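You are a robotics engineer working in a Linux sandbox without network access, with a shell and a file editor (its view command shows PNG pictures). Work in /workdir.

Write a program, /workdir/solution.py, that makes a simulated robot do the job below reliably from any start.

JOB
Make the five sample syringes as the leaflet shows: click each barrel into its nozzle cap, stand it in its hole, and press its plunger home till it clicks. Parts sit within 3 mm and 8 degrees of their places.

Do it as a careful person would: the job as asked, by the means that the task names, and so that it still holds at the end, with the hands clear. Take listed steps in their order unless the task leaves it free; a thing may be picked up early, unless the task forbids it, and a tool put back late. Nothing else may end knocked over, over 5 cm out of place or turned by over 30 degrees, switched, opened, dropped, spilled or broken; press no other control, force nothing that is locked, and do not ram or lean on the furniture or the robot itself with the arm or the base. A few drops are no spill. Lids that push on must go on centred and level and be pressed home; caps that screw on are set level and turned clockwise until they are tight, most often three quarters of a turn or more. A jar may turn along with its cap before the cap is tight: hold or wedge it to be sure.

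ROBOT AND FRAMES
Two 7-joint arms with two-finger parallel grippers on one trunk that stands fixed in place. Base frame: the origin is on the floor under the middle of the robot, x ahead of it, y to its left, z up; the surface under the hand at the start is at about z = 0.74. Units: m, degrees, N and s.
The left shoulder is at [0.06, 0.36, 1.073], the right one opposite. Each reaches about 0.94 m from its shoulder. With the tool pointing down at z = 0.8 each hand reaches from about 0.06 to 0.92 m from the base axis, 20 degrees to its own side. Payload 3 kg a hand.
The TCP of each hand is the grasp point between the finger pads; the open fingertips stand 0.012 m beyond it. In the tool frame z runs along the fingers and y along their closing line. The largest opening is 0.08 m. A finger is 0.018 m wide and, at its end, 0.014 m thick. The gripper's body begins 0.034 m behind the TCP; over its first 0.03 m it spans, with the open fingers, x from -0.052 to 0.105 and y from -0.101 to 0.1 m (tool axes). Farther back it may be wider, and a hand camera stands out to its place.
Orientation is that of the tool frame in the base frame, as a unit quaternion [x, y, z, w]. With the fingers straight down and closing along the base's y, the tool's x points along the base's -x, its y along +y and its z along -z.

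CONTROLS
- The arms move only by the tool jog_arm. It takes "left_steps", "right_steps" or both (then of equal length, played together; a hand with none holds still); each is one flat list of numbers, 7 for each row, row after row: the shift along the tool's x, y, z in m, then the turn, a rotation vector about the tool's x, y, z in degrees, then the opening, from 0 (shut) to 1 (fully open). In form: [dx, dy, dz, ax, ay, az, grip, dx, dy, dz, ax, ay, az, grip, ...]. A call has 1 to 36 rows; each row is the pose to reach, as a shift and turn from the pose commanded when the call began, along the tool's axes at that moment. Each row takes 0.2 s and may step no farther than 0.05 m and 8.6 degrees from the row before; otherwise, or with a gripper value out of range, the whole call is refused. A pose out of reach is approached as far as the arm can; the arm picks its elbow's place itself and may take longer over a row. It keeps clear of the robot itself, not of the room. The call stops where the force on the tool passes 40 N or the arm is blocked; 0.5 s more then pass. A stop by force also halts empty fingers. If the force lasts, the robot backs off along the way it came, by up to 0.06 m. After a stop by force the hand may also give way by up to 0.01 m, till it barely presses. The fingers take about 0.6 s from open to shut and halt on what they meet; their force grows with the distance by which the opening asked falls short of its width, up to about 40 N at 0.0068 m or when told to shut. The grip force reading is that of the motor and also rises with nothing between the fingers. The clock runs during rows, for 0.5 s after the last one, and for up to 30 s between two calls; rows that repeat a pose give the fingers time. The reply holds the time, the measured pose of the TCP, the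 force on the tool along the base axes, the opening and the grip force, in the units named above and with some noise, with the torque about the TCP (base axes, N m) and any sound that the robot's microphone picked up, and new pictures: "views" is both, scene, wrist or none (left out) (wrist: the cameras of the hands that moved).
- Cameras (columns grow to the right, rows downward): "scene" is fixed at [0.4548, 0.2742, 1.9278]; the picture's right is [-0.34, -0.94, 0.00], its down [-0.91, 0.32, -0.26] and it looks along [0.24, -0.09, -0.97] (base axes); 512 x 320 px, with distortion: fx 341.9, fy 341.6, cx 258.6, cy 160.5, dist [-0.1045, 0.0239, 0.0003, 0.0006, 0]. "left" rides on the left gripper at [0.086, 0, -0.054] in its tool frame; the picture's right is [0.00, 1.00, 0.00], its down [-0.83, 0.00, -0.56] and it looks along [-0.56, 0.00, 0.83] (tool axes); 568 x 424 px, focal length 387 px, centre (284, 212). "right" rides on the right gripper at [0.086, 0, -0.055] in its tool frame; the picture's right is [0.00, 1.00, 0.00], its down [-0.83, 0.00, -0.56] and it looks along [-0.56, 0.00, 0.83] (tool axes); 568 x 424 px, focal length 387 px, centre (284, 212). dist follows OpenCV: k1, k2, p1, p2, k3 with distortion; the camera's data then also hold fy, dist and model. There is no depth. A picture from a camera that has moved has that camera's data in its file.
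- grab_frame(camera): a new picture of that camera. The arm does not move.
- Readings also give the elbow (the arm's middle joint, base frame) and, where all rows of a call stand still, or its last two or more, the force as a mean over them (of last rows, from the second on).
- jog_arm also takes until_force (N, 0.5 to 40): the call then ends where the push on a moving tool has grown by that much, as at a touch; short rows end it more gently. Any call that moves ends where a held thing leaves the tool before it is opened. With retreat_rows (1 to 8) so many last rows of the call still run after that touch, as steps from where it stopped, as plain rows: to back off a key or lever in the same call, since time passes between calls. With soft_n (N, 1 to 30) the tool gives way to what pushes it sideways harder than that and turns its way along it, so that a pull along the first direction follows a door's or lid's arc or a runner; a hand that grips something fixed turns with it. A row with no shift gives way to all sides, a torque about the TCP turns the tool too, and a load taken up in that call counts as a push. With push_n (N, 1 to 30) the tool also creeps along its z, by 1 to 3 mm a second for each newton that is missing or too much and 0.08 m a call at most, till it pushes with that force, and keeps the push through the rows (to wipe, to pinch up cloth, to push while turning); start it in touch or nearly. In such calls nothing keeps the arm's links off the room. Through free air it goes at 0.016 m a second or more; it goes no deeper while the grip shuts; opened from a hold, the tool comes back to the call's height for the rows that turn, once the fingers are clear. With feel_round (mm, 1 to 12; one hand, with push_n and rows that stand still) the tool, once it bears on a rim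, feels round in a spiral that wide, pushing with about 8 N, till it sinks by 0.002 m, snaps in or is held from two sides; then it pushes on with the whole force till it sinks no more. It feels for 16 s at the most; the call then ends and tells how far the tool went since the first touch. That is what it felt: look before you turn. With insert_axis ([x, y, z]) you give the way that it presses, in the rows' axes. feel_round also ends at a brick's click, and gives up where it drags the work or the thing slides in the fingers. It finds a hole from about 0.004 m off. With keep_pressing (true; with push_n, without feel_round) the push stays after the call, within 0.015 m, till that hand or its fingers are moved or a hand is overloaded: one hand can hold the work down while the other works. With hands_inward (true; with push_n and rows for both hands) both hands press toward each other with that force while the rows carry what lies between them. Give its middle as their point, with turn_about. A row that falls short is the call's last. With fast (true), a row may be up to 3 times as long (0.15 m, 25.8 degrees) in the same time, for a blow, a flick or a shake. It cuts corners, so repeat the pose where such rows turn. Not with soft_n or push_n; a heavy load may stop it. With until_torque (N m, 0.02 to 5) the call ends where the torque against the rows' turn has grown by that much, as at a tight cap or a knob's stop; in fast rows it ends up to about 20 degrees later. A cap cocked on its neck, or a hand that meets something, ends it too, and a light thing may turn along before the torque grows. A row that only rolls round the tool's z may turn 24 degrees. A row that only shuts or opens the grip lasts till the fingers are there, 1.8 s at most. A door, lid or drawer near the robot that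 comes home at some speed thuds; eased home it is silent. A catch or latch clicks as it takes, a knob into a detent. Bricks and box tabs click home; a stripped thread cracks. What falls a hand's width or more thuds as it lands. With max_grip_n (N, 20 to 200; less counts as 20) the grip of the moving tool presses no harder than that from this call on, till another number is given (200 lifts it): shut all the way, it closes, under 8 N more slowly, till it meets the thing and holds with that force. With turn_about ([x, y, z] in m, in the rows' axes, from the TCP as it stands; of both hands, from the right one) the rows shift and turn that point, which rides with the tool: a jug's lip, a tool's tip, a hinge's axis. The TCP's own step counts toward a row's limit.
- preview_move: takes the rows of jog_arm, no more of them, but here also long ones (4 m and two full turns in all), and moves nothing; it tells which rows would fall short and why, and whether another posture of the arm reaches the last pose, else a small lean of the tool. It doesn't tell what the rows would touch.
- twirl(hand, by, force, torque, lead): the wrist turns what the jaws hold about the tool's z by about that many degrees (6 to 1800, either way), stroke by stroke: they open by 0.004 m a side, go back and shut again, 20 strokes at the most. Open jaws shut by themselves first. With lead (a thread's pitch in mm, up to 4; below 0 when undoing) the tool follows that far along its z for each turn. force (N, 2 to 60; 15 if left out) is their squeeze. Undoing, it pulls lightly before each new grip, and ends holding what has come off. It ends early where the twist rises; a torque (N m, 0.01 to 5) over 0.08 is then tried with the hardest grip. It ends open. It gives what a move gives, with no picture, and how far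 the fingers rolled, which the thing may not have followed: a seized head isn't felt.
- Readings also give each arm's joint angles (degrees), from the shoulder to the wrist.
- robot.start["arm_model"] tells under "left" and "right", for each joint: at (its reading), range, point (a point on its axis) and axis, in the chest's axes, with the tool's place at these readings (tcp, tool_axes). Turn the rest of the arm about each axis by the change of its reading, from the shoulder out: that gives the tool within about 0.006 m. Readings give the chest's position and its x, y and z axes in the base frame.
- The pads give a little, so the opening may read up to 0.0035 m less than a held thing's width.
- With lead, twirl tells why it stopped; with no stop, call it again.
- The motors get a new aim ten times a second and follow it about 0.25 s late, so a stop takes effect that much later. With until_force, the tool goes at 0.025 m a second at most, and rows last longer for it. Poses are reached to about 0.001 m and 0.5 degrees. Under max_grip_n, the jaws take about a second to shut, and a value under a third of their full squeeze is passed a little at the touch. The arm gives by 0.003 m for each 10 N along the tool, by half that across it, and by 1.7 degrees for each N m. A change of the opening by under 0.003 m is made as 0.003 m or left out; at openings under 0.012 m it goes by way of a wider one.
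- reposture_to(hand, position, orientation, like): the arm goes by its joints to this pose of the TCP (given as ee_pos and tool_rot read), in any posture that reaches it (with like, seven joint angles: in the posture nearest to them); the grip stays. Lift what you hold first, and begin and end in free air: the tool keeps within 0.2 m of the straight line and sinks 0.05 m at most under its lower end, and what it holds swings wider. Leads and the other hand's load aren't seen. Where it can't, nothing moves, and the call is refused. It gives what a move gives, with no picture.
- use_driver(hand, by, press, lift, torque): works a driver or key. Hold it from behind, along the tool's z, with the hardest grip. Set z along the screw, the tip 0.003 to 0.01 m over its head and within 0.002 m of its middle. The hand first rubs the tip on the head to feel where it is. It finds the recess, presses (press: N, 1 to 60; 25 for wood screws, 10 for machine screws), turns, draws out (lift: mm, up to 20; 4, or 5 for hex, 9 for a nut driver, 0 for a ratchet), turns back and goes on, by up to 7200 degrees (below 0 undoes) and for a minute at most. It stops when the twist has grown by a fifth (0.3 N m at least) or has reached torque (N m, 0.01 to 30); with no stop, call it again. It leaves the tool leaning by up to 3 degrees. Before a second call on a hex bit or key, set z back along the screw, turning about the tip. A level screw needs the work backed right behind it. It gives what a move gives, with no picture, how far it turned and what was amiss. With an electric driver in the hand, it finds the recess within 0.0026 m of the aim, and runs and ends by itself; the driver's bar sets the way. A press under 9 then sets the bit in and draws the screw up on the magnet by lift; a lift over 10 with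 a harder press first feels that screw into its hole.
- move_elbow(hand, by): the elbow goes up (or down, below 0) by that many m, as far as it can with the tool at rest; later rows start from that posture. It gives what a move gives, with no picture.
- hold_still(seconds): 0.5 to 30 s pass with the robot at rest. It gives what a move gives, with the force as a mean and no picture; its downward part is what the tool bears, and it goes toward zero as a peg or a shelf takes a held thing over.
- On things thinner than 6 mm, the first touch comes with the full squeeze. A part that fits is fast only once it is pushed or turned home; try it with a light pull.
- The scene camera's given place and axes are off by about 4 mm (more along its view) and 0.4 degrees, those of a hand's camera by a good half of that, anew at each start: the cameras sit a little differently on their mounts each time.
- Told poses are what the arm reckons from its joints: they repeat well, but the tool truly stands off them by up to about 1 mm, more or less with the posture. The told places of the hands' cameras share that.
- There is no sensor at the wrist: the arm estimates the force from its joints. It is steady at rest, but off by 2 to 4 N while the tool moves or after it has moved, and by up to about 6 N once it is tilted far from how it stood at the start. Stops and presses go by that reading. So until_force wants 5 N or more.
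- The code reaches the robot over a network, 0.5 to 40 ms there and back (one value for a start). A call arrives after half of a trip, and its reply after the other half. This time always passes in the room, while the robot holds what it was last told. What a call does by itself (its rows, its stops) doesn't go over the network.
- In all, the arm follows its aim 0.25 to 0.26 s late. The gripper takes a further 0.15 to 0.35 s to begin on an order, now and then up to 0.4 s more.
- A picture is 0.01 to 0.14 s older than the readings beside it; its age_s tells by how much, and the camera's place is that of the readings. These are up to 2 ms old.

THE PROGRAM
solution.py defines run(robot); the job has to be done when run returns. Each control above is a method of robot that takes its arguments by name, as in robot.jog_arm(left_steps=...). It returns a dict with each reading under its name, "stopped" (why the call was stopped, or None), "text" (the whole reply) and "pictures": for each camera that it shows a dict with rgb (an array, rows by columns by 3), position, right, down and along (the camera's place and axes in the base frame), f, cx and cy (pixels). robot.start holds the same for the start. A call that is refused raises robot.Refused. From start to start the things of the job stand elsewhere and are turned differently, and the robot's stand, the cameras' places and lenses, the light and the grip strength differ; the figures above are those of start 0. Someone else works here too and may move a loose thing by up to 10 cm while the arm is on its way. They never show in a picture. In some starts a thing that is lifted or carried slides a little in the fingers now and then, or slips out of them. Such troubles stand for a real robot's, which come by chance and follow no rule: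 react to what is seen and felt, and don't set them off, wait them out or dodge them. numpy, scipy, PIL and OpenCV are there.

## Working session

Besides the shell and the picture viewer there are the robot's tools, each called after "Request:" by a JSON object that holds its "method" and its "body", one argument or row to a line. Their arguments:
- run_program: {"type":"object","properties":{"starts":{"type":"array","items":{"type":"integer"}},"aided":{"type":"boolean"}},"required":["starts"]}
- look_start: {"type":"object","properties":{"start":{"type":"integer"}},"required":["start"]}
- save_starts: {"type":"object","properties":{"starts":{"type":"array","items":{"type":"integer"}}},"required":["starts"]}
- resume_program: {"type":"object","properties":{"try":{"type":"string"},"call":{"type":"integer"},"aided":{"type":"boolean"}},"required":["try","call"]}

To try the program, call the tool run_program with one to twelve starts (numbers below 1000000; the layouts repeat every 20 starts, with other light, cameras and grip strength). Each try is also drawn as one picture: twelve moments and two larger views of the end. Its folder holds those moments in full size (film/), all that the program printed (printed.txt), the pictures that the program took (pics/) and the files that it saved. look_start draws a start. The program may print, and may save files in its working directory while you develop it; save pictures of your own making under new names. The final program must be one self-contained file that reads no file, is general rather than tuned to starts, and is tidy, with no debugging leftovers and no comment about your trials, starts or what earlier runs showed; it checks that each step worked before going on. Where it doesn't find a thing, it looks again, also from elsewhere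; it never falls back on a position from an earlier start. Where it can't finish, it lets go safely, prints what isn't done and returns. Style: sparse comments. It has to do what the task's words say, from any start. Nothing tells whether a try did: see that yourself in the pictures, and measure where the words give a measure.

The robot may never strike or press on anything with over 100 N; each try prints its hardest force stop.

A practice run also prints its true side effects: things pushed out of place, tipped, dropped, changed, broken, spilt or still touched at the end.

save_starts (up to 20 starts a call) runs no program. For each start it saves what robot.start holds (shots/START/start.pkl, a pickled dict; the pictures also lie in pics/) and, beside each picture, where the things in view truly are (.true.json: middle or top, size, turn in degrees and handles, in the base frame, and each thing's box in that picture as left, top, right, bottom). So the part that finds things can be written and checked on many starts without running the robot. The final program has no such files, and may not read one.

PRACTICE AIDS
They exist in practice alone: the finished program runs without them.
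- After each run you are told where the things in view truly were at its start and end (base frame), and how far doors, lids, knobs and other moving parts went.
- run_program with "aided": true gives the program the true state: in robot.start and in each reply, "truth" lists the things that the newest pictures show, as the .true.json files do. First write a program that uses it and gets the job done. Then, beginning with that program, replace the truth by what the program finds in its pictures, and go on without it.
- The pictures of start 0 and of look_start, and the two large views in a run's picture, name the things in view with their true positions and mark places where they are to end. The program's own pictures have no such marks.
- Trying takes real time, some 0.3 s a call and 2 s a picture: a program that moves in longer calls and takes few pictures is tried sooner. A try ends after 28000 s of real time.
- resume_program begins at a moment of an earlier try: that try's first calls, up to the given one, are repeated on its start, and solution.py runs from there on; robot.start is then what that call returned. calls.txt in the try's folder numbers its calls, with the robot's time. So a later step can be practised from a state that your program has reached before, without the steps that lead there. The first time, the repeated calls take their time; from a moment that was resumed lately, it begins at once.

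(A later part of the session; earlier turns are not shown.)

```bash
cd /workdir && cat src/a_model.py src/b_vision.py
```

```text
"""Assembles five sample syringes with two arms, guided by the hand cameras."""
import copy
import functools
import itertools

import cv2
import numpy as np
from scipy.sparse.csgraph import dijkstra
from scipy.spatial.transform import Rotation

MM = 1e-3
TABLE_Z = 0.74
UP = np.array([0.0, 0.0, 1.0])
HANDS = ("left", "right")
SIZES = ("5 ml", "10 ml", "20 ml", "30 ml", "60 ml")

# Surfaces: the five size colours come first. Each has a tint (RGB over its largest channel) and a brightness.
WHITE, GREY, DARK, HOLE, TABLE, PAPER, ROBOT = range(5, 12)
LOOKS = np.array([[1, .30, .31, .62], [.22, .47, 1, .65], [1, .83, .27, .75], [.35, 1, .58, .5], [1, .5, .22, .75],
                  [.93, .94, 1, .92], [.92, .92, 1, .5], [.88, .9, 1, .32], [.88, .9, 1, .08], [.57, .75, 1, .5],
                  [1, 1, .95, .5], [.95, .95, 1, .6]])
LABELS = np.array([0, 1, 2, 3, 4, WHITE, WHITE, DARK, DARK, TABLE, WHITE, WHITE])
CORNER, CELL = np.array([0.42, -0.86]), 4 * MM

BARREL_L = np.array([78, 104, 110, 118, 136]) * MM
BODY_R = np.array([7.2, 8.9, 11.0, 12.8, 15.3]) * MM
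FLANGE_R = BODY_R + 4.9 * MM
NOZZLE_R = np.array([1.75, 2.35, 2.95, 3.55, 4.15]) * MM
NOZZLE_L = 12 * MM
CAP_R = np.array([5.85, 6.45, 7.05, 7.65, 8.3]) * MM
CAP_L = 26 * MM
PLUNGER_L = BARREL_L + 1 * MM
PISTON_R = BODY_R - 1.05 * MM
DISC_R = BODY_R + 3 * MM
PITCH = 54 * MM
RACK_H = 64 * MM
CAPPED = 14 * MM  # the nozzle's tip over the foot of its clicked cap
SEATED = 18 * MM  # the same tip over the foot of the rack
PRESSED = 15 * MM  # the foot of the clicked plunger over that tip
TABLE_SPAN = np.array([[-0.22, -0.65], [0.3, 0.65]])  # the bench around the rack, which is bolted to it
LEAFLET_LEAN = 20


def unit(v):
    v = np.asarray(v, float)
    return v / np.maximum(np.linalg.norm(v, axis=-1, keepdims=True), 1e-12)


def spaced(low, high, step):
    return np.linspace(low, high, int(np.ceil((high - low) / step)) + 1)


def turn(rotvec):
    return Rotation.from_rotvec(rotvec).as_matrix()


def about(axis, degrees):
    return turn(np.asarray(axis, float) * np.radians(degrees))


def heading(degrees):
    return np.array([np.cos(np.radians(degrees)), np.sin(np.radians(degrees)), 0.0])


def frame(z, x=None):
    z = unit(z)
    if x is None:
        x = np.eye(3)[np.argmin(abs(z))]
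    x = unit(x - z * (z @ x))
    return np.column_stack([x, np.cross(z, x), z])


def pose(position=(0, 0, 0), rotation=None):
    T = np.eye(4)
    T[:3, 3] = position
    if rotation is not None:
        T[:3, :3] = rotation
    return T


def apply(T, points):
    return np.asarray(points) @ T[:3, :3].T + T[:3, 3]


def local(T, points):
    return (np.asarray(points) - T[:3, 3]) @ T[:3, :3]


def apply_all(poses, points):
    return points @ poses[:, :3, :3].transpose(0, 2, 1) + poses[:, None, :3, 3]


def swing(a, b):
    """The smallest turn that takes the direction a to b."""
    normal = np.cross(a, b)
    return turn(unit(normal) * np.arctan2(np.linalg.norm(normal), a @ b))


def difference(A, B):
    """The shift and the rotation vector in degrees, along the axes of A, that lead from pose A to B."""
    return local(A, B[:3, 3]), Rotation.from_matrix(A[:3, :3].T @ B[:3, :3]).as_rotvec(degrees=True)


def shifted(T, shift):
    T = np.array(T)
    T[..., :3, 3] += shift
    return T


DOWN = frame(-UP, np.array([-1.0, 0, 0]))
CAMERA = pose([0.0856, 0, -0.0546], frame([-0.562, 0, 0.827], np.array([0, 1.0, 0])))
END_FOR_END = pose(UP * (CAP_L + 1.2 * MM), about([1, 0, 0], 180))


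def box(low, high, surface=ROBOT):
    low, high = np.array(low) * MM, np.array(high) * MM
    return (low + high) / 2, (high - low) / 2, surface


class Thing:
    """A rigid body of rods along its z (z0, z1, radius, surface), boxes and holes (x, y, z, radius)."""

    def __init__(self, kind, size=None, rods=(), boxes=(), holes=()):
        self.kind, self.size = kind, size
        self.rods, self.boxes, self.holes = list(rods), list(boxes), list(holes)
        self.T = None
        self.hand = None

    def __str__(self):
        return self.kind if self.size is None else f"{SIZES[self.size]} {self.kind}"

    def at(self, T):
        other = copy.copy(self)
        other.T, other.hand = T, None
        return other

    def world(self, tools):
        return tools[self.hand] @ self.T if self.hand else self.T

    @property
    def top(self):
        return max(z1 for _, z1, _, _ in self.rods)

    @property
    def foot(self):
        return min(z0 for z0, _, _, _ in self.rods)

    @property
    def middle(self):
        return UP * (self.foot + self.top) / 2 if self.rods else self.boxes[0][0]

    @property
    def place(self):
        return apply(self.T, self.middle)

    def below(self, rise):
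        """How far the rods reach below the origin when the axis has that upward part."""
        flat = np.sqrt(np.maximum(1 - rise ** 2, 0))
        return np.max([r * flat - z * rise for z0, z1, r, _ in self.rods for z in (z0, z1)], 0)

    def skin(self, step):
        points = []
        for z0, z1, r, _ in self.rods:
            rings = [(z, r) for z in spaced(z0, z1, step)] + [(z, q) for z in (z0, z1) for q in np.arange(0, r, step)]
            points += [UP * z + q * heading(a) for z, q in rings for a in spaced(0, 360, 57 * step / max(q, 1e-4))[1:]]
        for centre, half, _ in self.boxes:
            cells = np.stack(np.meshgrid(*[spaced(-h, h, step) for h in half]), -1).reshape(-1, 3)
            points += list(centre + cells[(abs(cells) > half - 1e-6).any(1)])
        return np.array(points)

    def distance(self, points):
        """The distance of points from the thing, below zero inside it."""
        p = local(self.T, points)
        across = np.hypot(p[..., 0], p[..., 1])
        gaps = [np.stack([across - r, abs(p[..., 2] - (z0 + z1) / 2) - (z1 - z0) / 2], -1) for z0, z1, r, _ in self.rods]
        gaps += [abs(p - centre) - half for centre, half, _ in self.boxes]
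        return np.min([np.linalg.norm(np.maximum(g, 0), axis=-1) + np.minimum(g.max(-1), 0) for g in gaps], 0)


def make_barrel(i):
    top, r = BARREL_L[i], BODY_R[i]
    return Thing("barrel", i, rods=[(0.3 * MM, 12.35 * MM, NOZZLE_R[i], WHITE), (12.35 * MM, top - 14.5 * MM, r, WHITE),
                                    (top - 14.5 * MM, top - 5.4 * MM, r, i), (top - 5.4 * MM, top - 3.5 * MM, r, WHITE),
                                    (top - 3.5 * MM, top - 0.6 * MM, FLANGE_R[i], WHITE)])


def make_cap(i):
    return Thing("cap", i, rods=[(1.4 * MM, CAP_L - 0.2 * MM, CAP_R[i], i)], holes=[(0, 0, CAP_L - 1.15 * MM, CAP_R[i] - 3.65 * MM)])


def make_plunger(i):
    top = PLUNGER_L[i]
    return Thing("plunger", i, rods=[(1.6 * MM, 8 * MM, PISTON_R[i], i), (8 * MM, top - 3.5 * MM, 0.82 * PISTON_R[i], WHITE),
                                     (top - 3.5 * MM, top - 0.9 * MM, DISC_R[i], i)])


def make_rack():
    labels = [box((-30.1, 88 - 54 * i, 2), (-29, 128 - 54 * i, 18), i) for i in range(5)]
    posts = [box((-4.5, y - 4.5, 20), (4.5, y + 4.5, 67.5), ROBOT) for y in (-140, 140)]
    return Thing("rack", boxes=[box((-30, -150, 0), (30, 150, 20), GREY), box((-24, -150, 58), (24, 150, 64), GREY),
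                                box((-15, -170, 0), (15, 170, 4), GREY)] + labels + posts,
                 holes=[(0, (2 - i) * PITCH, 17 * MM, CAP_R[i] + 0.53 * MM) for i in range(5)])


def make_holder(kind, length, width, height, radii):
    return Thing(kind, boxes=[box((-width / 2, -length / 2, 0), (width / 2, length / 2, height), DARK)],
                 holes=[(0, (k - 2) * PITCH, (height - 0.8) * MM, r) for k, r in enumerate(radii)])


def make_holders():
    return [make_holder("cap holder", 260, 70, 18, CAP_R[[1, 4, 0, 2, 3]] + 0.7 * MM),
            make_holder("barrel holder", 270, 60, 36, BODY_R[[2, 0, 4, 3, 1]] + 0.9 * MM),
            make_holder("plunger holder", 270, 60, 34, PISTON_R[[1, 3, 4, 0, 2]] + 0.8 * MM)]


def make_leaflet():
    """The front sheet of the leaflet's stand, which leans back by LEAFLET_LEAN."""
    return Thing("leaflet", boxes=[box((0, -210, 0), (2, 210, 281), PAPER)])


def make_hand(width):
    half = width / 2 / MM
    boxes = [box((-22, -102, -62), (22, 102, -34)), box((-32, -104, -128), (32, 105, -62)),
             box((-75, -75, -150), (0, 0, -108)), box((-52, -17, -77), (-20, 17, -42)),
             box((78, -14, -80), (114, 14, -44)), box((20, -8, -98), (90, 8, -62))]
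    for side, (x, y0, y1, z0, z1) in itertools.product((1, -1), ((9, 0, 14.5, 0, 12), (9, 0, 20, -13, 0), (11, 7, 26, -34, -13))):
        low, high = sorted([side * (half + y0), side * (half + y1)])
        boxes.append(box((-x, low, z0), (x, high, z1)))
    return Thing("hand", rods=[(-0.29, -0.128, 0.047, ROBOT)], boxes=boxes)


@functools.lru_cache(None)
def hand_skin(millimetres, coarse=1):
    hand = make_hand(millimetres * MM)
    pieces = ((Thing("wrist", rods=hand.rods), 14), (Thing("palm", boxes=hand.boxes[:6]), 9), (Thing("fingers", boxes=hand.boxes[6:]), 4.5))
    points = np.vstack([piece.skin(coarse * step * MM) for piece, step in pieces])
    return points[hand.at(np.eye(4)).distance(points) > -0.5 * MM]


def features(rgb):
    top = np.maximum(rgb.max(-1, keepdims=True), 1.0)
    return np.concatenate([(rgb + 6) / (top + 6), 0.45 * np.log((top + 6) / 255)], -1)


NOMINAL = np.column_stack([LOOKS[:, :3], 0.45 * np.log(LOOKS[:, 3])])


def classify(rgb):
    """Labels each pixel as a size colour, TABLE, WHITE or DARK, judged against the table around it."""
    h, s, v = cv2.split(cv2.cvtColor(cv2.GaussianBlur(rgb, (0, 0), 0.7) / 255, cv2.COLOR_RGB2HSV))
    table = (abs(h - 216) < 10) & (s > 0.3) & (s < 0.54)
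    sums = cv2.resize(np.dstack([s * table, v * table, table]), None, fx=0.125, fy=0.125, interpolation=cv2.INTER_AREA)
    sums = cv2.GaussianBlur(sums, (0, 0), 5) + 0.02 * sums.mean((0, 1)) + 1e-4 * np.array([0.42, 0.5, 1])
    table_s, table_v = cv2.split(cv2.resize(sums[..., :2] / sums[..., 2:], h.shape[::-1]))
    labels = np.where(v > 0.83 * table_v, WHITE, DARK).astype(np.uint8)
    lit = v > 0.25 * table_v
    labels[lit & (abs(h - 218) < 14) & (s > 0.27)] = TABLE
    vivid = (s > table_s + 0.13) | ((s > table_s + 0.03) & (s * v > 1.55 * table_s * table_v))
    for size, (hue, spread, strong) in enumerate(((356, 14, s > 0.38), (223, 12, vivid), (53, 15, s > 0.3),
                                                  (145, 30, s > 0.3), (24, 14, s > 0.35))):
        labels[lit & (abs((h - hue + 180) % 360 - 180) < spread) & strong] = size
    return labels


class Camera:
    """A hand camera: its place in the tool frame, refined as it works, and its white balance from the open pads."""

    def __init__(self, hand, picture):
        self.hand, self.mount = hand, CAMERA.copy()
        pads = picture["rgb"][335:385, np.r_[75:125, 445:495]].reshape(-1, 3)
        cast = pads[pads.max(1) < 245].sum(0) + 1.0
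        self.gain = cast.max() / cast


class View:
    """A hand camera's picture with the tool poses, the finger opening and the other arm's shape at its time."""

    def __init__(self, camera, picture, tools, width, other_arm):
        self.camera, self.hand, self.tools, self.width, self.other_arm = camera, camera.hand, dict(tools), width, other_arm
        self.rgb = np.minimum(picture["rgb"] * camera.gain, 255).astype(np.float32)
        self.f = picture["f"]
        self.centre = np.array([picture["cx"], picture["cy"]]) - 0.5
        self.surfaces = classify(self.rgb)

    @property
    def T(self):
        return self.tools[self.hand] @ self.camera.mount

    @property
    def eye(self):
        return self.T[:3, 3]

    def moved(self, shift):
        other = copy.copy(self)
        other.tools = {**self.tools, self.hand: shifted(self.tools[self.hand], shift)}
        return other

    def project(self, points):
        q = local(self.T, points)
        return q[..., :2] / np.maximum(q[..., 2:], 1e-3) * self.f + self.centre

    def rays(self, uv):
        q = (np.asarray(uv, float) - self.centre) / self.f
        return unit(np.concatenate([q, np.ones_like(q[..., :1])], -1) @ self.T[:3, :3].T)

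    def surface_at(self, uv):
        u, v = np.moveaxis(np.clip(np.rint(uv), 0, np.array(self.surfaces.shape[::-1]) - 1).astype(int), -1, 0)
        return self.surfaces[v, u]

    def shows(self, uv, border=4):
        """Tells which pixels lie in the picture and clear of the camera's own fingers."""
        rows, columns = self.rgb.shape[:2]
        u, v = uv[..., 0], uv[..., 1]
        gap = self.width / 2
        inner = (gap - 2.5 * MM) * self.f / 0.108 - border
        outer = (gap + 18 * MM) * self.f / 0.098 + border + 1.1 * np.maximum(v - 320, 0)
        aside = abs(u - self.centre[0])
        fingers = (v > 302 - border) & (aside > inner) & (aside < outer)
        return (u > border) & (u < columns - 1 - border) & (v > border) & (v < rows - 1 - border) & ~fingers


def sample(image, uv):
    flat = np.asarray(uv, np.float32).reshape(-1, 1, 2)
    parts = [cv2.remap(image, flat[k:k + 30000], None, cv2.INTER_LINEAR, borderMode=cv2.BORDER_REPLICATE)
             for k in range(0, len(flat), 30000)]
    return np.concatenate(parts).reshape(uv.shape[:-1] + image.shape[2:])


def cast(things, tools, eye, rays):
    """Returns, for each ray, the distance, the index of the thing (-1: the table) and the surface it meets."""
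    reach = np.where(rays[:, 2] < -1e-3, (TABLE_Z - 4 * MM - eye[2]) / np.minimum(rays[:, 2], -1e-3), 9.0)
    owner, surface = np.full(len(rays), -1), np.full(len(rays), TABLE)
    for k, thing in enumerate(things):
        T = thing.world(tools)
        o, d = local(T, eye), rays @ T[:3, :3]
        d = np.where(abs(d) < 1e-9, 1e-9, d)
        spans = []
        if thing.rods:
            a, b = (d[:, :2] ** 2).sum(1), d[:, :2] @ o[:2]
        for z0, z1, r, s in thing.rods:
            square = b * b - a * (o[:2] @ o[:2] - r * r)
            if square.max(initial=-1) > 0:
                root = np.where(square > 0, np.sqrt(abs(square)), -1)
                t0, t1 = (z0 - o[2]) / d[:, 2], (z1 - o[2]) / d[:, 2]
                spans.append((np.maximum((-b - root) / a, np.minimum(t0, t1)),
                              np.minimum((root - b) / a, np.maximum(t0, t1)), s))
        for centre, half, s in thing.boxes:
            middle, extent = (centre - o) / d, half / abs(d)
            spans.append(((middle - extent).max(1), (middle + extent).min(1), s))
        for enter, leave, s in spans:
            hit = (enter < leave) & (enter > 0) & (enter < reach)
            reach[hit], owner[hit], surface[hit] = enter[hit], k, s
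    return reach, owner, surface


def outline(thing, eye, step):
    """Points on the thing's edges and silhouette as seen from `eye` (all in its frame): point, tangent, tag."""
    rows = []

    def add(points, tangents, tag):
        rows.append(np.column_stack([points, np.broadcast_to(tangents, points.shape), np.full(len(points), tag)]))

    def line(a, b, tag, inset, spacing):
        length = np.linalg.norm(b - a)
        t = np.linspace(inset, length - inset, max(1, int(length / spacing))) / length
        add(a + t[:, None] * (b - a), unit(b - a), tag)

    def circle(centre, r, tag):
        a = np.linspace(0, 2 * np.pi, max(10, int(2 * np.pi * r / step)), endpoint=False)
        radial = np.column_stack([np.cos(a), np.sin(a), 0 * a])
        add(centre + r * radial, np.cross(UP, radial), tag)

    away, bearing = np.hypot(*eye[:2]), np.degrees(np.arctan2(eye[1], eye[0]))
    for k, (z0, z1, r, s) in enumerate(thing.rods):
        if thing.kind == "plunger" and s == WHITE:
            continue
        circle(UP * z0, r, 10 * k)
        circle(UP * z1, r, 10 * k + 1)
        if away > r and z1 - z0 > 2.8 * MM:
            for side in (1, -1):
                radial = r * heading(bearing + side * np.degrees(np.arccos(r / away)))
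                line(radial + UP * z0, radial + UP * z1, 10 * k + 2, 1.3 * MM, step)
    for k, (centre, half, _) in enumerate(thing.boxes):
        for axis, a, b in itertools.product(range(3), (1, -1), (1, -1)):
            if half[axis] > 2.5 * MM:
                line(centre + half * np.roll([-1, a, b], axis), centre + half * np.roll([1, a, b], axis), 100 + k,
                     1.5 * MM, step * (3 if half[axis] > 0.05 else 1))
    for k, (x, y, z, r) in enumerate(thing.holes):
        if eye[2] > z + 0.3 * np.hypot(eye[0] - x, eye[1] - y):
            circle(np.array([x, y, z]), r, -1 - k)
    rows = np.vstack(rows)
    return rows[:, :3], rows[:, 3:6], rows[:, 6].astype(int)


def match_edges(view, thing, others, reach):
    """Finds the thing's visible edges within `reach` pixels of where its pose puts them."""
    T, eye = thing.world(view.tools), view.eye
    distance = max(np.linalg.norm(T[:3, 3] - eye), 0.1)
    own, tangents, tags = outline(thing, local(T, eye), 3.5 * distance / view.f)
    points = apply(T, own)
    uv = view.project(points)
    keep = view.shows(uv, reach + 2)
    if not keep.any():
        return None
    own, points, tangents, tags, uv = own[keep], points[keep], tangents[keep] @ T[:3, :3].T, tags[keep], uv[keep]
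    along = unit(view.project(points + 1e-4 * tangents) - uv)
    normal = along[:, ::-1] * [1, -1]
    scene = [thing] + [o for o in others if o is not thing] + view.other_arm
    depth, owner, surface = (x.reshape(4, -1) for x in cast(
        scene, view.tools, eye, view.rays(np.vstack([uv + t * normal for t in (-0.5, 0.5, -2, 2)]))))
    span = np.linalg.norm(points - eye, axis=1)
    hidden = (depth[:2] < span - np.where(owner[:2] == 0, 0.02, 0.002)).any(0) | (depth[:2] < span - 0.003).all(0)
    for k in np.unique(tags[tags < 0]):
        rim = tags == k
        inward = ((view.project(apply(T, thing.holes[-1 - k][:3])) - uv[rim]) * normal[rim]).sum(1) > 0
        for side in (0, 2):
            surface[side + inward, np.flatnonzero(rim)] = HOLE
    contrast = NOMINAL[surface[1]] - NOMINAL[surface[0]]
    contrast[tags < 0, :3] = 0
    keep = (~hidden & (owner[:2] == 0).any(0) & (np.linalg.norm(contrast, axis=1) > 0.15)
            & (surface[:2] == surface[2:]).all(0) & (surface != ROBOT).all(0))
    if not keep.any():
        return None
    own, tags, uv, along, normal, contrast = (x[keep] for x in (own, tags, uv, along, normal, contrast))
    surface = surface[:2, keep]

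    t = np.arange(-2 * int(reach) - 6, 2 * int(reach) + 7) / 2
    grid = uv[:, None, None] + t[:, None, None] * normal[:, None, None] + np.array([-1, 0, 1])[:, None] * along[:, None, None]
    rgb = sample(view.rgb, grid).mean(2)
    look = features(rgb)
    before, after = (look[:, 1:-11] + look[:, 3:-9]) / 2, (look[:, 9:-3] + look[:, 11:-1]) / 2
    strength = np.einsum("ntk,nk->nt", look[:, 8:-4] - look[:, 4:-8] + after - before, unit(contrast)) / 2
    stray = sum(((side[..., :3] - NOMINAL[s, None, :3]) ** 2).sum(-1) * (s <= WHITE)[:, None]
                for side, s in zip((before, after), surface))
    merit = strength * np.exp(-stray / 0.5) * np.exp(-0.35 * (t[6:-6] / reach) ** 2)
    rows, best = np.arange(len(uv)), merit.argmax(1)
    found = (merit[rows, best] > 0.07) & (best > 0) & (best < merit.shape[1] - 1)
    near = rgb[rows[:, None], best[:, None] + np.arange(13)]
    level = np.einsum("ntk,nk->nt", near, unit(near[:, 9:12].mean(1) - near[:, 1:4].mean(1)))
    slope = level[:, 2:] - level[:, :-2]
    peak = 2 + slope[:, 2:-2].argmax(1)
    weight = np.maximum(slope - 0.4 * slope[rows, peak, None], 0) * (abs(np.arange(11) - peak[:, None]) <= 3) + 1e-9
    shift = t[6 + best] + ((weight * np.arange(11)).sum(1) / weight.sum(1) - 5) / 2
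    bright = np.clip((near[:, 9:12].mean((1, 2)) - near[:, 1:4].mean((1, 2))) / 100, -1, 1)
    return dict(own=own[found], normal=normal[found], uv=(uv + shift[:, None] * normal)[found], tags=tags[found],
                weight=np.minimum(merit[rows, best] / 0.25, 1)[found], bright=bright[found], expected=len(uv))


def fit(free, views, others=(), reaches=(6, 3, 2), mounts=None, drift=0.0):
    """Fits poses to the edges in the views.

    `free` maps each thing to the spread allowed for its shift and turn along the base axes (the tool's if it is
    held); `mounts` does so for the cameras, and `drift` for the place of the hand in each view. Returns, for each
    thing, how much of its edge was met and how much was expected.
    """
    things = list(free)
    cameras = list({v.hand: v.camera for v in views}.values()) if mounts is not None else []
    first_view = 6 * len(things) + 6 * len(cameras)
    per_view = [[d, d, d, 0.3] for d in np.broadcast_to(drift, len(views))]
    spread = np.concatenate([free[t] for t in things] + [mounts] * len(cameras) + per_view) + 1e-7
    total = np.zeros(len(spread))
    for reach in reaches:
        matches = [(i, j, match_edges(v, t, others, reach)) for i, t in enumerate(things) for j, v in enumerate(views)]
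        matches = [m for m in matches if m[2]]
        for scale in (reach / 2, reach / 3, reach / 4, reach / 4):
            H, g = np.diag(spread ** -2.0), total / spread ** 2
            for i, j, m in matches:
                thing, view = things[i], views[j]
                T, C = thing.world(view.tools), view.T
                points = apply(T, m["own"])
                q = local(C, points)
                at = first_view + 4 * j
                m["miss"] = ((view.project(points) - m["uv"]) * m["normal"]).sum(1) + total[at + 3] * m["bright"]
                pull = view.f / q[:, 2:] * np.column_stack([m["normal"], -(m["normal"] * q[:, :2]).sum(1) / q[:, 2]])
                push = pull @ C[:3, :3].T
                carrier = view.tools[thing.hand] if thing.hand else pose(thing.place)
                axes, pivot = carrier[:3, :3], carrier[:3, 3]
                J = [push @ axes, np.cross(points - pivot, push) @ axes, -push * (thing.hand != view.hand), m["bright"]]
                index = [*range(6 * i, 6 * i + 6), *range(at, at + 4)]
                if cameras:
                    J += [-pull, -np.cross(q, pull)]
                    start = 6 * (len(things) + cameras.index(view.camera))
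                    index += range(start, start + 6)
                J = np.column_stack(J)
                w = m["weight"] / (1 + (m["miss"] / scale) ** 2) ** 2 / 0.8 ** 2
                H[np.ix_(index, index)] += J.T @ (J * w[:, None])
                g[index] += J.T @ (w * m["miss"])
            step = -spread * np.linalg.solve(H * np.outer(spread, spread), g * spread)
            total += step
            for thing, s in zip(things, step[:6 * len(things)].reshape(-1, 6)):
                pivot = np.zeros(3) if thing.hand else thing.place
                thing.T = pose(pivot + s[:3], turn(s[3:])) @ shifted(thing.T, -pivot)
            for camera, s in zip(cameras, step[6 * len(things):first_view].reshape(-1, 6)):
                camera.mount = camera.mount @ pose(s[:3], turn(s[3:]))
            views = [view.moved(s[:3]) for view, s in zip(views, step[first_view:].reshape(-1, 4))]
    met = {t: np.zeros(2) for t in things}
    for i, _, m in matches:
        met[things[i]] += (abs(m["miss"]) < 1).sum(), m["expected"]
    return met
```

```bash
cd /workdir && cat src/b_wfind.py src/c_arm.py
```

```text
def presence(thing, views, others):
    """For the thing's coloured and its plain parts: the pixels that speak for it, and those that could."""
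    counts = np.zeros((2, 2))
    others = [o for o in others if o is not thing]
    skin = thing.skin(0.02)
    for view in views:
        uv = view.project(apply(thing.world(view.tools), skin))
        if not view.shows(uv).any():
            continue
        low, high = np.maximum(uv.min(0) - 5, 0), np.minimum(uv.max(0) + 5, view.surfaces.shape[::-1])
        step = max(1, np.sqrt(np.prod(high - low) / 2000))
        uv = np.stack(np.meshgrid(*[np.arange(a, b, step) for a, b in zip(low, high)]), -1).reshape(-1, 2)
        depth, owner, own = cast([thing], view.tools, view.eye, view.rays(uv))
        uv, depth, own = (x[(owner == 0) & view.shows(uv)] for x in (uv, depth, LABELS[own]))
        behind, _, other = cast(others + view.other_arm, view.tools, view.eye, view.rays(uv))
        seen, other = view.surface_at(uv), LABELS[other]
        telling = (depth < behind) & (own != other)
        agrees = (seen == own) | (np.isin(seen, (WHITE, DARK)) & (own >= WHITE) & (seen != other))
        for k, part in enumerate((own < WHITE, own >= WHITE)):
            counts[:, k] += step ** 2 * np.array([(telling & part & agrees).sum(), (telling & part).sum()])
    return counts


def share(hits, total, doubt, guess=0.0):
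    return (hits + guess * doubt) / (total + doubt)


def likeness(part, views, others, doubt=25):
    """From 0 to 1: how well the views agree with the part's colours, or do not speak against them."""
    return share(*presence(part, views, others), np.array([doubt, 200]), 1).prod()


def overhead(views, height, unseen):
    """Averages the views' fixture masks on a level plane: a grid of CELL from CORNER."""
    cells = np.dstack([np.indices((190, 430)).transpose(1, 2, 0) * CELL + CORNER, np.full((190, 430), TABLE_Z + height)])
    total, count = 1e-3 * unseen, 1e-3
    for view in views:
        uv = view.project(cells)
        shown = view.shows(uv)[..., None]
        layers = cv2.blur(np.dstack(fixture_masks(view)).astype(np.float32), (3, 3))
        total, count = total + np.atleast_3d(sample(layers, uv)) * shown, count + shown
    return (total / count).astype(np.float32)


def fixture_masks(view):
    value = cv2.blur(view.rgb.max(-1), (3, 3))
    holes = value < 0.55 * cv2.morphologyEx(value, cv2.MORPH_CLOSE, np.ones((45, 45)))
    return view.surfaces != TABLE, view.surfaces == DARK, holes & (view.surfaces == DARK)


def fixture_template(thing, yaw):
    """Weights for the layers of fixture_masks around a fixture that is turned by `yaw`."""
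    x, y = np.moveaxis((np.indices((131, 131)).transpose(1, 2, 0) - 65) * CELL @ about(UP, yaw)[:2, :2], -1, 0)

    def block(half_x, half_y, shift=0.0):
        return np.clip(np.minimum(half_x - abs(x - shift), half_y - abs(y)) / CELL + 0.5, 0, 1)

    def mean(mask):
        return mask / mask.sum()

    if thing.kind == "leaflet":
        sheet = block(0.035, 0.21, 0.035)
        edge = mean(block(0.006, 0.21, 0.006)) - mean(block(0.006, 0.21, -0.006))
        ends = mean(block(0.012, 0.25, 0.012) - block(0.012, 0.22, 0.012))
        return [mean(sheet) + edge - 0.5 * ends, 0 * x, 0 * x]
    half = thing.boxes[1 if thing.kind == "rack" else 0][1]
    face = block(half[0], half[1])
    rim = mean(block(half[0] + 0.016, half[1] + 0.016) - face)
    if thing.kind == "rack":
        return [1.5 * mean(face) - 1.5 * rim, -0.7 * mean(face), -mean(face)]
    holes = sum(np.clip((r - np.hypot(x - hx, y - hy)) / CELL + 0.5, 0, 1) for hx, hy, _, r in thing.holes)
    return [0.5 * mean(face) - 0.5 * rim, 0.3 * mean(face), (2 * holes - face) / holes.sum()]


def find_fixture(thing, views, others):
    """Finds the rack, a holder or the leaflet by its look from above; returns the pose or None."""
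    height = {"leaflet": 0, "rack": RACK_H}.get(thing.kind, 2 * thing.boxes[0][1][2])
    layers = overhead(views, height, 1 if thing.kind == "rack" else 0.5)
    lean = about([0, 1, 0], LEAFLET_LEAN * (thing.kind == "leaflet"))
    guesses = []
    for yaw in np.arange(-180, 180, 4) if "holder" in thing.kind else np.arange(-45, 46, 3):
        score = sum(cv2.filter2D(layers[..., k], -1, w.astype(np.float32)) for k, w in enumerate(fixture_template(thing, yaw)))
        for _ in range(2):
            i, j = np.unravel_index(score.argmax(), score.shape)
            T = pose([*(CORNER + CELL * np.array([i, j])), TABLE_Z], about(UP, yaw) @ lean)
            if all(o.distance(T[:3, 3] + 0.01 * UP) > 0 for o in others if o.boxes):
                guesses.append((score[i, j], T))
            score[max(i - 10, 0):i + 10, max(j - 25, 0):j + 25] = -9
    results = []
    for T in distinct(guesses, np.array([[0, 0.13, 0], [0, -0.13, 0]]), 0.03, 6):
        trial = thing.at(T)
        met = fit({trial: [0.006, 0.006, 0, 0, 0, 0.05]}, views, others, (9, 5, 3, 2), drift=0.002)[trial]
        results.append((share(*met, 40), trial.T))
        if len(results) >= 2 and max(r[0] for r in results) > 0.55:
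            break
    quality, T = max(results, key=lambda r: r[0], default=(0, None))
    find_fixture.q = sorted([r[0] for r in results])[::-1]
    return T if quality > 0.4 else None


def distinct(guesses, marks, apart, count):
    """The best poses among (score, pose) pairs that put the marks in different places."""
    chosen = []
    for _, T in sorted(guesses, key=lambda g: -g[0]):
        if len(chosen) < count and all(abs(apply(T, marks) - apply(C, marks)).max() > apart for C in chosen):
            chosen.append(T)
    return chosen


def colour_spots(size, views, others):
    """Points at which rays through patches of a size's colour meet, apart from those on known things."""
    eyes, rays = [], []
    for view in views:
        _, _, stats, centres = cv2.connectedComponentsWithStats((view.surfaces == size).astype(np.uint8))
        found = view.rays(centres[1:][(stats[1:, 4] >= 7) & view.shows(centres[1:])])
        rays += list(found)
        eyes += [view.eye] * len(found)
    if len(rays) < 2:
        return []
    eyes, rays = np.array(eyes), np.array(rays)
    a, b = np.triu_indices(len(rays), 1)
    base, normal = eyes[b] - eyes[a], np.cross(rays[a], rays[b])
    sine2 = np.maximum((normal ** 2).sum(1), 1e-9)
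    ends = [eyes[k] + rays[k] * ((np.cross(base, rays[m]) * normal).sum(1) / sine2)[:, None] for k, m in ((a, b), (b, a))]
    points = (ends[0] + ends[1]) / 2
    keep = ((np.linalg.norm(ends[0] - ends[1], axis=1) < 0.011) & (sine2 > 0.015) & (np.linalg.norm(base, axis=1) > 0.02)
            & (points[:, 2] > TABLE_Z - 0.01) & (points[:, 2] < TABLE_Z + 0.2))
    for other in others:
        keep &= other.distance(points) > (0.02 if other.kind == "leaflet" else 0.003 if other.size == size else -0.004)
    points, spots = points[keep], []
    while len(points) and len(spots) < 25:
        near = np.linalg.norm(points[:, None] - points, axis=2) < 0.011
        group = near[near.sum(1).argmax()]
        spots.append(np.median(points[group], 0))
        points = points[~group]
    return spots


def resting_rise(part):
    """The upward part of the axis of a part that lies on the table."""
    rises = np.linspace(-0.15, 0.15, 301)
    return rises[np.argmin(part.below(rises) + rises * part.middle[2])]


def part_guesses(part, spot, views, others):
    """Scored poses that put the part's topmost coloured piece on the spot: upright, lying or leaning."""
    mark = max((z0 + z1) / 2 for z0, z1, _, s in part.rods if s == part.size)
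    rest = resting_rise(part)
    slants = [(rest, 30)] if part.kind == "cap" else [(rest, 4)] + [(r, 6) for r in np.sin(np.radians(np.arange(-36, 85, 6)))]
    axes = np.array([UP, -UP] + [heading(a) * np.sqrt(1 - r * r) + r * UP for r, step in slants for a in range(0, 360, step)])
    origins = spot - mark * axes
    air = origins[:, 2] - part.below(axes[:, 2]) - TABLE_Z
    settled = ((abs(axes[:, 2]) == 1) | (axes[:, 2] == rest)) & (abs(air) < 0.012)
    probes = origins[:, None] + axes[:, None] * np.linspace(part.foot + 0.002, part.top - 0.002, 10)[:, None]
    worth = np.full(ROBOT + 1, 0.4)
    worth[[TABLE, WHITE, part.size]] = 0, 0.3 if part.kind == "cap" else 0.9, 1
    total, count = np.zeros(probes.shape[:2]), np.zeros(probes.shape[:2])
    for view in views:
        if view.shows(view.project(spot), -100):
            uv = view.project(probes)
            shown = view.shows(uv)
            total, count = total + worth[view.surface_at(uv)] * shown, count + shown
    score = share(total, count, 0.3, 0.5).mean(1) + 0.1 * settled + 0.3 * settled * (axes[:, 2] == 1)
    possible = settled | ((air > -0.008) & (air < 0.07))
    for other in others:
        if other.distance(spot) < 0.15:
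            possible &= other.distance(probes[:, 3:]).min(1) > -0.003
    origins[:, 2] -= air * settled
    best = [k for k in np.argsort(-score) if possible[k]]
    return [(score[k], pose(origins[k], frame(axes[k]))) for k in best[:12]]


def find_part(part, views, others, hunches=()):
    """Finds a barrel, cap or plunger from its colour or near one of some likely poses; returns the pose or None."""
    results = []
    ends = UP * np.array([[part.foot], [part.top]])
    groups = [part_guesses(part, spot, views, others) for spot in colour_spots(part.size, views, others)]
    for guesses in [[(1, T) for T in hunches]] + sorted(filter(None, groups), key=lambda g: -g[0][0])[:8]:
        for T in distinct([g for g in guesses if g[0] > 0.5], ends, 0.005 if part.kind == "cap" else 0.012, 5):
            trial = part.at(T)
            near = [v for v in views if v.shows(v.project(apply(T, ends))).any()]
            around = [o for o in others if o.distance(trial.place) < 0.15]
            if share(*presence(trial, near, around), 10, 0.3)[0] < 0.12:
                continue
            met = fit({trial: [0.004] * 3 + [0.08] * 3}, near, around, (7, 4, 2, 2), drift=0.0004)[trial]
            colour, plain = share(*presence(trial, near, around), 20, np.array([0.3, 1]))
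            results.append((colour * plain * share(*met, 6), trial.T))
        if results and max(r[0] for r in results) > 0.5:
            break
    quality, T = max(results, key=lambda r: r[0], default=(0, None))
    find_part.q = [quality] + sorted([r[0] for r in results if abs(r[1] - T)[:3, 2:].max() > 0.1])[::-1][:2]
    if quality < 0.25:
        return None
    found = part.at(T)
    if part.kind == "cap" and bore_votes(found, views, others) < 0:
        found.T = T @ END_FOR_END
    return settle(found)


def bore_votes(cap, views, others):
    """Above zero if the views show the dark bore at the cap's top, below zero if at its foot."""
    votes = 0.0
    for view, (z, sign) in itertools.product(views, ((cap.top, 1), (cap.foot, -1))):
        points = apply(cap.T, [UP * z] + [UP * z + 0.82 * CAP_R[cap.size] * heading(a) for a in range(0, 360, 45)])
        facing, uv = sign * unit(view.eye - points[0]) @ cap.T[:3, 2], view.project(points)
        if facing > 0.45 and view.shows(uv).all() and unhidden(points, view.eye, others, view.tools).all():
            value = sample(view.rgb, uv).max(-1)
            votes += sign * facing * np.clip(4 * (0.7 - value[0] / np.median(value[1:])), -1, 1)
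    return votes


def unhidden(points, eye, things, tools):
    return cast(things, tools, eye, unit(points - eye))[0] > np.linalg.norm(points - eye, axis=1) - 3 * MM


def settle(part):
    """The part's pose, set exactly onto the table if it stands or lies there."""
    axis, rest = part.T[:3, 2], resting_rise(part)
    if axis[2] > 0.985 and abs(part.T[2, 3] - TABLE_Z) < 2.5 * MM and part.kind != "barrel":
        return pose([*part.place[:2], TABLE_Z])
    flat = lying(part, part.place, np.degrees(np.arctan2(axis[1], axis[0])))
    if abs(axis[2] - rest) * part.top < 2.5 * MM and abs(part.at(flat).place[2] - part.place[2]) < 1.5 * MM:
        return flat
    return part.T


def lying(part, spot, azimuth):
    rise = resting_rise(part)
    axis = heading(azimuth) * np.sqrt(1 - rise ** 2) + rise * UP
    return pose([*(spot[:2] - axis[:2] * part.middle[2]), TABLE_Z + part.below(rise)], frame(axis))


class Chain:
    """An arm's kinematics for many postures at once; angles in degrees."""

    def __init__(self, model, chest):
        self.home, self.range = np.array(model["at"]), np.array(model["range"])
        self.points, self.axes = apply(chest, model["point"]), unit(model["axis"]) @ chest[:3, :3].T
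        self.tool = chest @ pose(model["tcp"], Rotation.from_matrix(np.transpose(model["tool_axes"])).as_matrix())
        self.skew = np.array([np.cross(np.eye(3), a) for a in self.axes])

    def forward(self, q):
        angles = np.radians(np.atleast_2d(q) - self.home)[:, :, None, None]
        n = len(angles)
        R, p = np.broadcast_to(np.eye(3), (n, 3, 3)), np.zeros((n, 3))
        points, axes = np.empty((n, 7, 3)), np.empty((n, 7, 3))
        for j, K in enumerate(self.skew):
            points[:, j], axes[:, j] = R @ self.points[j] + p, R @ self.axes[j]
            R = R @ (np.eye(3) + np.sin(angles[:, j]) * K + (1 - np.cos(angles[:, j])) * (K @ K))
            p = points[:, j] - R @ self.points[j]
        T = np.tile(np.eye(4), (n, 1, 1))
        T[:, :3, :3], T[:, :3, 3] = R, p
        return T @ self.tool, points, axes

    def solve(self, targets, seeds, margin=4, rounds=30):
        """Returns postures near the seeds, and which of them reach their targets."""
        targets = np.reshape(targets, (-1, 4, 4))
        low, high = self.range[:, 0] + margin, self.range[:, 1] - margin
        low[3] = 28 + margin
        q = np.clip(np.broadcast_to(seeds, (len(targets), 7)), low, high)
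        for k in range(rounds):
            T, points, axes = self.forward(q)
            twist = Rotation.from_matrix(targets[:, :3, :3] @ T[:, :3, :3].transpose(0, 2, 1)).as_rotvec()
            error = np.hstack([targets[:, :3, 3] - T[:, :3, 3], 0.25 * twist])
            J = np.concatenate([np.cross(axes, T[:, None, :3, 3] - points), 0.25 * axes], 2)
            relax = np.maximum(low + 20 - q, 0) - np.maximum(q - high + 20, 0)
            relax[:, 2] -= 0.3 * q[:, 2]
            relax = np.radians(relax) * 0.6 * (k < rounds - 6)
            A = J.transpose(0, 2, 1) @ J + 1e-4 * np.eye(6)
            rest = error - np.einsum("njk,nj->nk", J, relax)
            step = np.degrees(relax + (J @ np.linalg.solve(A, rest[..., None]))[..., 0])
            q = np.clip(q + step / np.maximum(abs(step).max(1, keepdims=True) / 25, 1), low, high)
        return q, np.linalg.norm(error, axis=1) < 0.5 * MM

    def postures(self, targets):
        """Solves each target from several seeds; returns arrays by target and seed."""
        targets = np.reshape(targets, (-1, 4, 4))
        seeds = np.tile([0, 25, 0, 100, 0, 55, self.range[6].mean()], (3, 1))
        seeds[:, 6] += [-110, 0, 110]
        q, good = self.solve(np.repeat(targets, 3, 0), np.tile(seeds, (len(targets), 1)))
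        return q.reshape(-1, 3, 7), good.reshape(-1, 3)

    def strain(self, q):
        """A cost for postures near a joint's end, near full stretch or with the elbow swung aside."""
        room = np.minimum(q - self.range[:, 0], self.range[:, 1] - q)
        room[:, 3] = np.minimum(room[:, 3], (q[:, 3] - 25) / 2)
        return 3 * np.exp(-room / 7).sum(1) + abs(q[:, 2]) / 100

    def balls(self, q):
        """Centres and radii of balls around the arm (the first ARM_BALLS) and the hand."""
        T, points, axes = self.forward(q)
        elbow, wrist, across = points[:, 3], points[:, 4], axes[:, 5]
        back = axes[:, 4] * np.sign(((elbow - wrist) * axes[:, 4]).sum(1, keepdims=True))
        arm = [elbow, wrist + 0.3 * back, wrist + 0.2 * back]
        arm += [wrist + a * back + side * b * across for a, b in ((0.1, 0.05), (0, 0.06)) for side in (1, -1)]
        hand = np.array([[0, 0, 0], [0, .06, -.07], [0, -.06, -.07], [.09, 0, -.06], [0, 0, -.15], [0, 0, -.25]])
        return (np.concatenate([np.stack(arm, 1), apply_all(T, hand)], 1),
                np.array([.1, .07, .08, .06, .06, .065, .065, .06, .06, .06, .035, .075, .06]))


def aimed(target, distance, azimuth, elevation):
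    """The tool pose whose camera looks at the target along that azimuth, that far below the level."""
    along = heading(azimuth) * np.cos(np.radians(elevation)) - UP * np.sin(np.radians(elevation))
    return pose(target - distance * along, frame(along, heading(azimuth + 90))) @ np.linalg.inv(CAMERA)


MARGINS = np.array([1, 2, 4, 8, 16, 28]) * MM
MARGIN_COST = np.array([np.inf, 5, 2.2, 0.8, 0.3, 0.1, 0])
ARM_BALLS = 7
SPHERE = unit([d for d in itertools.product((-1, 0, 1), repeat=3) if any(d)])


class Relief:
    """Height maps of things and of the space beside the table, grown by each of MARGINS, in 1 mm cells."""
    corner, shape = np.array([0.44, -1.0]), np.array([700, 2000])

    def __init__(self, things, sides):
        heights = np.zeros(self.shape, np.float32)
        for thing in things:
            if thing.kind == "plunger" and thing.T[2, 3] < TABLE_Z + 2 * MM:
                thing = thing.at(thing.T)
                thing.rods = [(0, thing.top + 2 * MM, DISC_R[thing.size] + 3 * MM, WHITE)]
            cells = self.cells(apply(thing.T, thing.skin(0.008 if thing.rods else 1)))
            window = tuple(slice(max(a - 3, 0), min(b + 4, n)) for a, b, n in zip(cells.min(0), cells.max(0), self.shape))
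            flat = np.moveaxis(np.mgrid[window], 0, -1).reshape(-1, 2) * MM + self.corner
            eye = thing.place + 100 * UP
            rays = unit(np.column_stack([flat, np.full(len(flat), TABLE_Z)]) - eye)
            depth, owner, _ = cast([thing], None, eye, rays)
            heights[window] = np.maximum(heights[window], ((eye[2] + depth * rays[:, 2]) * (owner == 0)).reshape(heights[window].shape))
        y = self.corner[1] + MM * np.arange(self.shape[1])
        heights[:, (y < sides[0]) | (y > sides[1])] = 9
        self.maps = []
        for margin, more in zip(MARGINS, np.rint(np.diff(MARGINS, prepend=0) / MM).astype(int)):
            for radius in [more] if more < 4 else [4] * (more // 4):
                disc = np.hypot(*np.mgrid[-radius:radius + 1, -radius:radius + 1]) < radius + 0.3
                heights = cv2.dilate(heights, disc.astype(np.uint8))
            self.maps.append(np.maximum(heights + np.float32(margin), np.float32(TABLE_Z + 1 * MM)).ravel())

    def cells(self, points):
        return np.clip(np.rint((points[..., :2] - self.corner) / MM).astype(int), 0, self.shape - 1)

    def rises(self, points):
        """How far each set of points has to rise to keep each margin."""
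        index = self.cells(points) @ [self.shape[1], 1]
        return np.stack([(heights[index] - points[..., 2]).max(-1) for heights in self.maps], -1)

    def headroom(self, points):
        """Like rises, but the margins are also kept from the table."""
        return np.maximum(self.rises(points), TABLE_Z + MARGINS - points[..., 2].min(-1)[..., None])

    def clears_arm(self, centres, radii):
        points = centres[:, :ARM_BALLS, None] + radii[:ARM_BALLS, None, None] * SPHERE
        return self.rises(points.reshape(len(centres), -1, 3))[:, 3] <= 0
```

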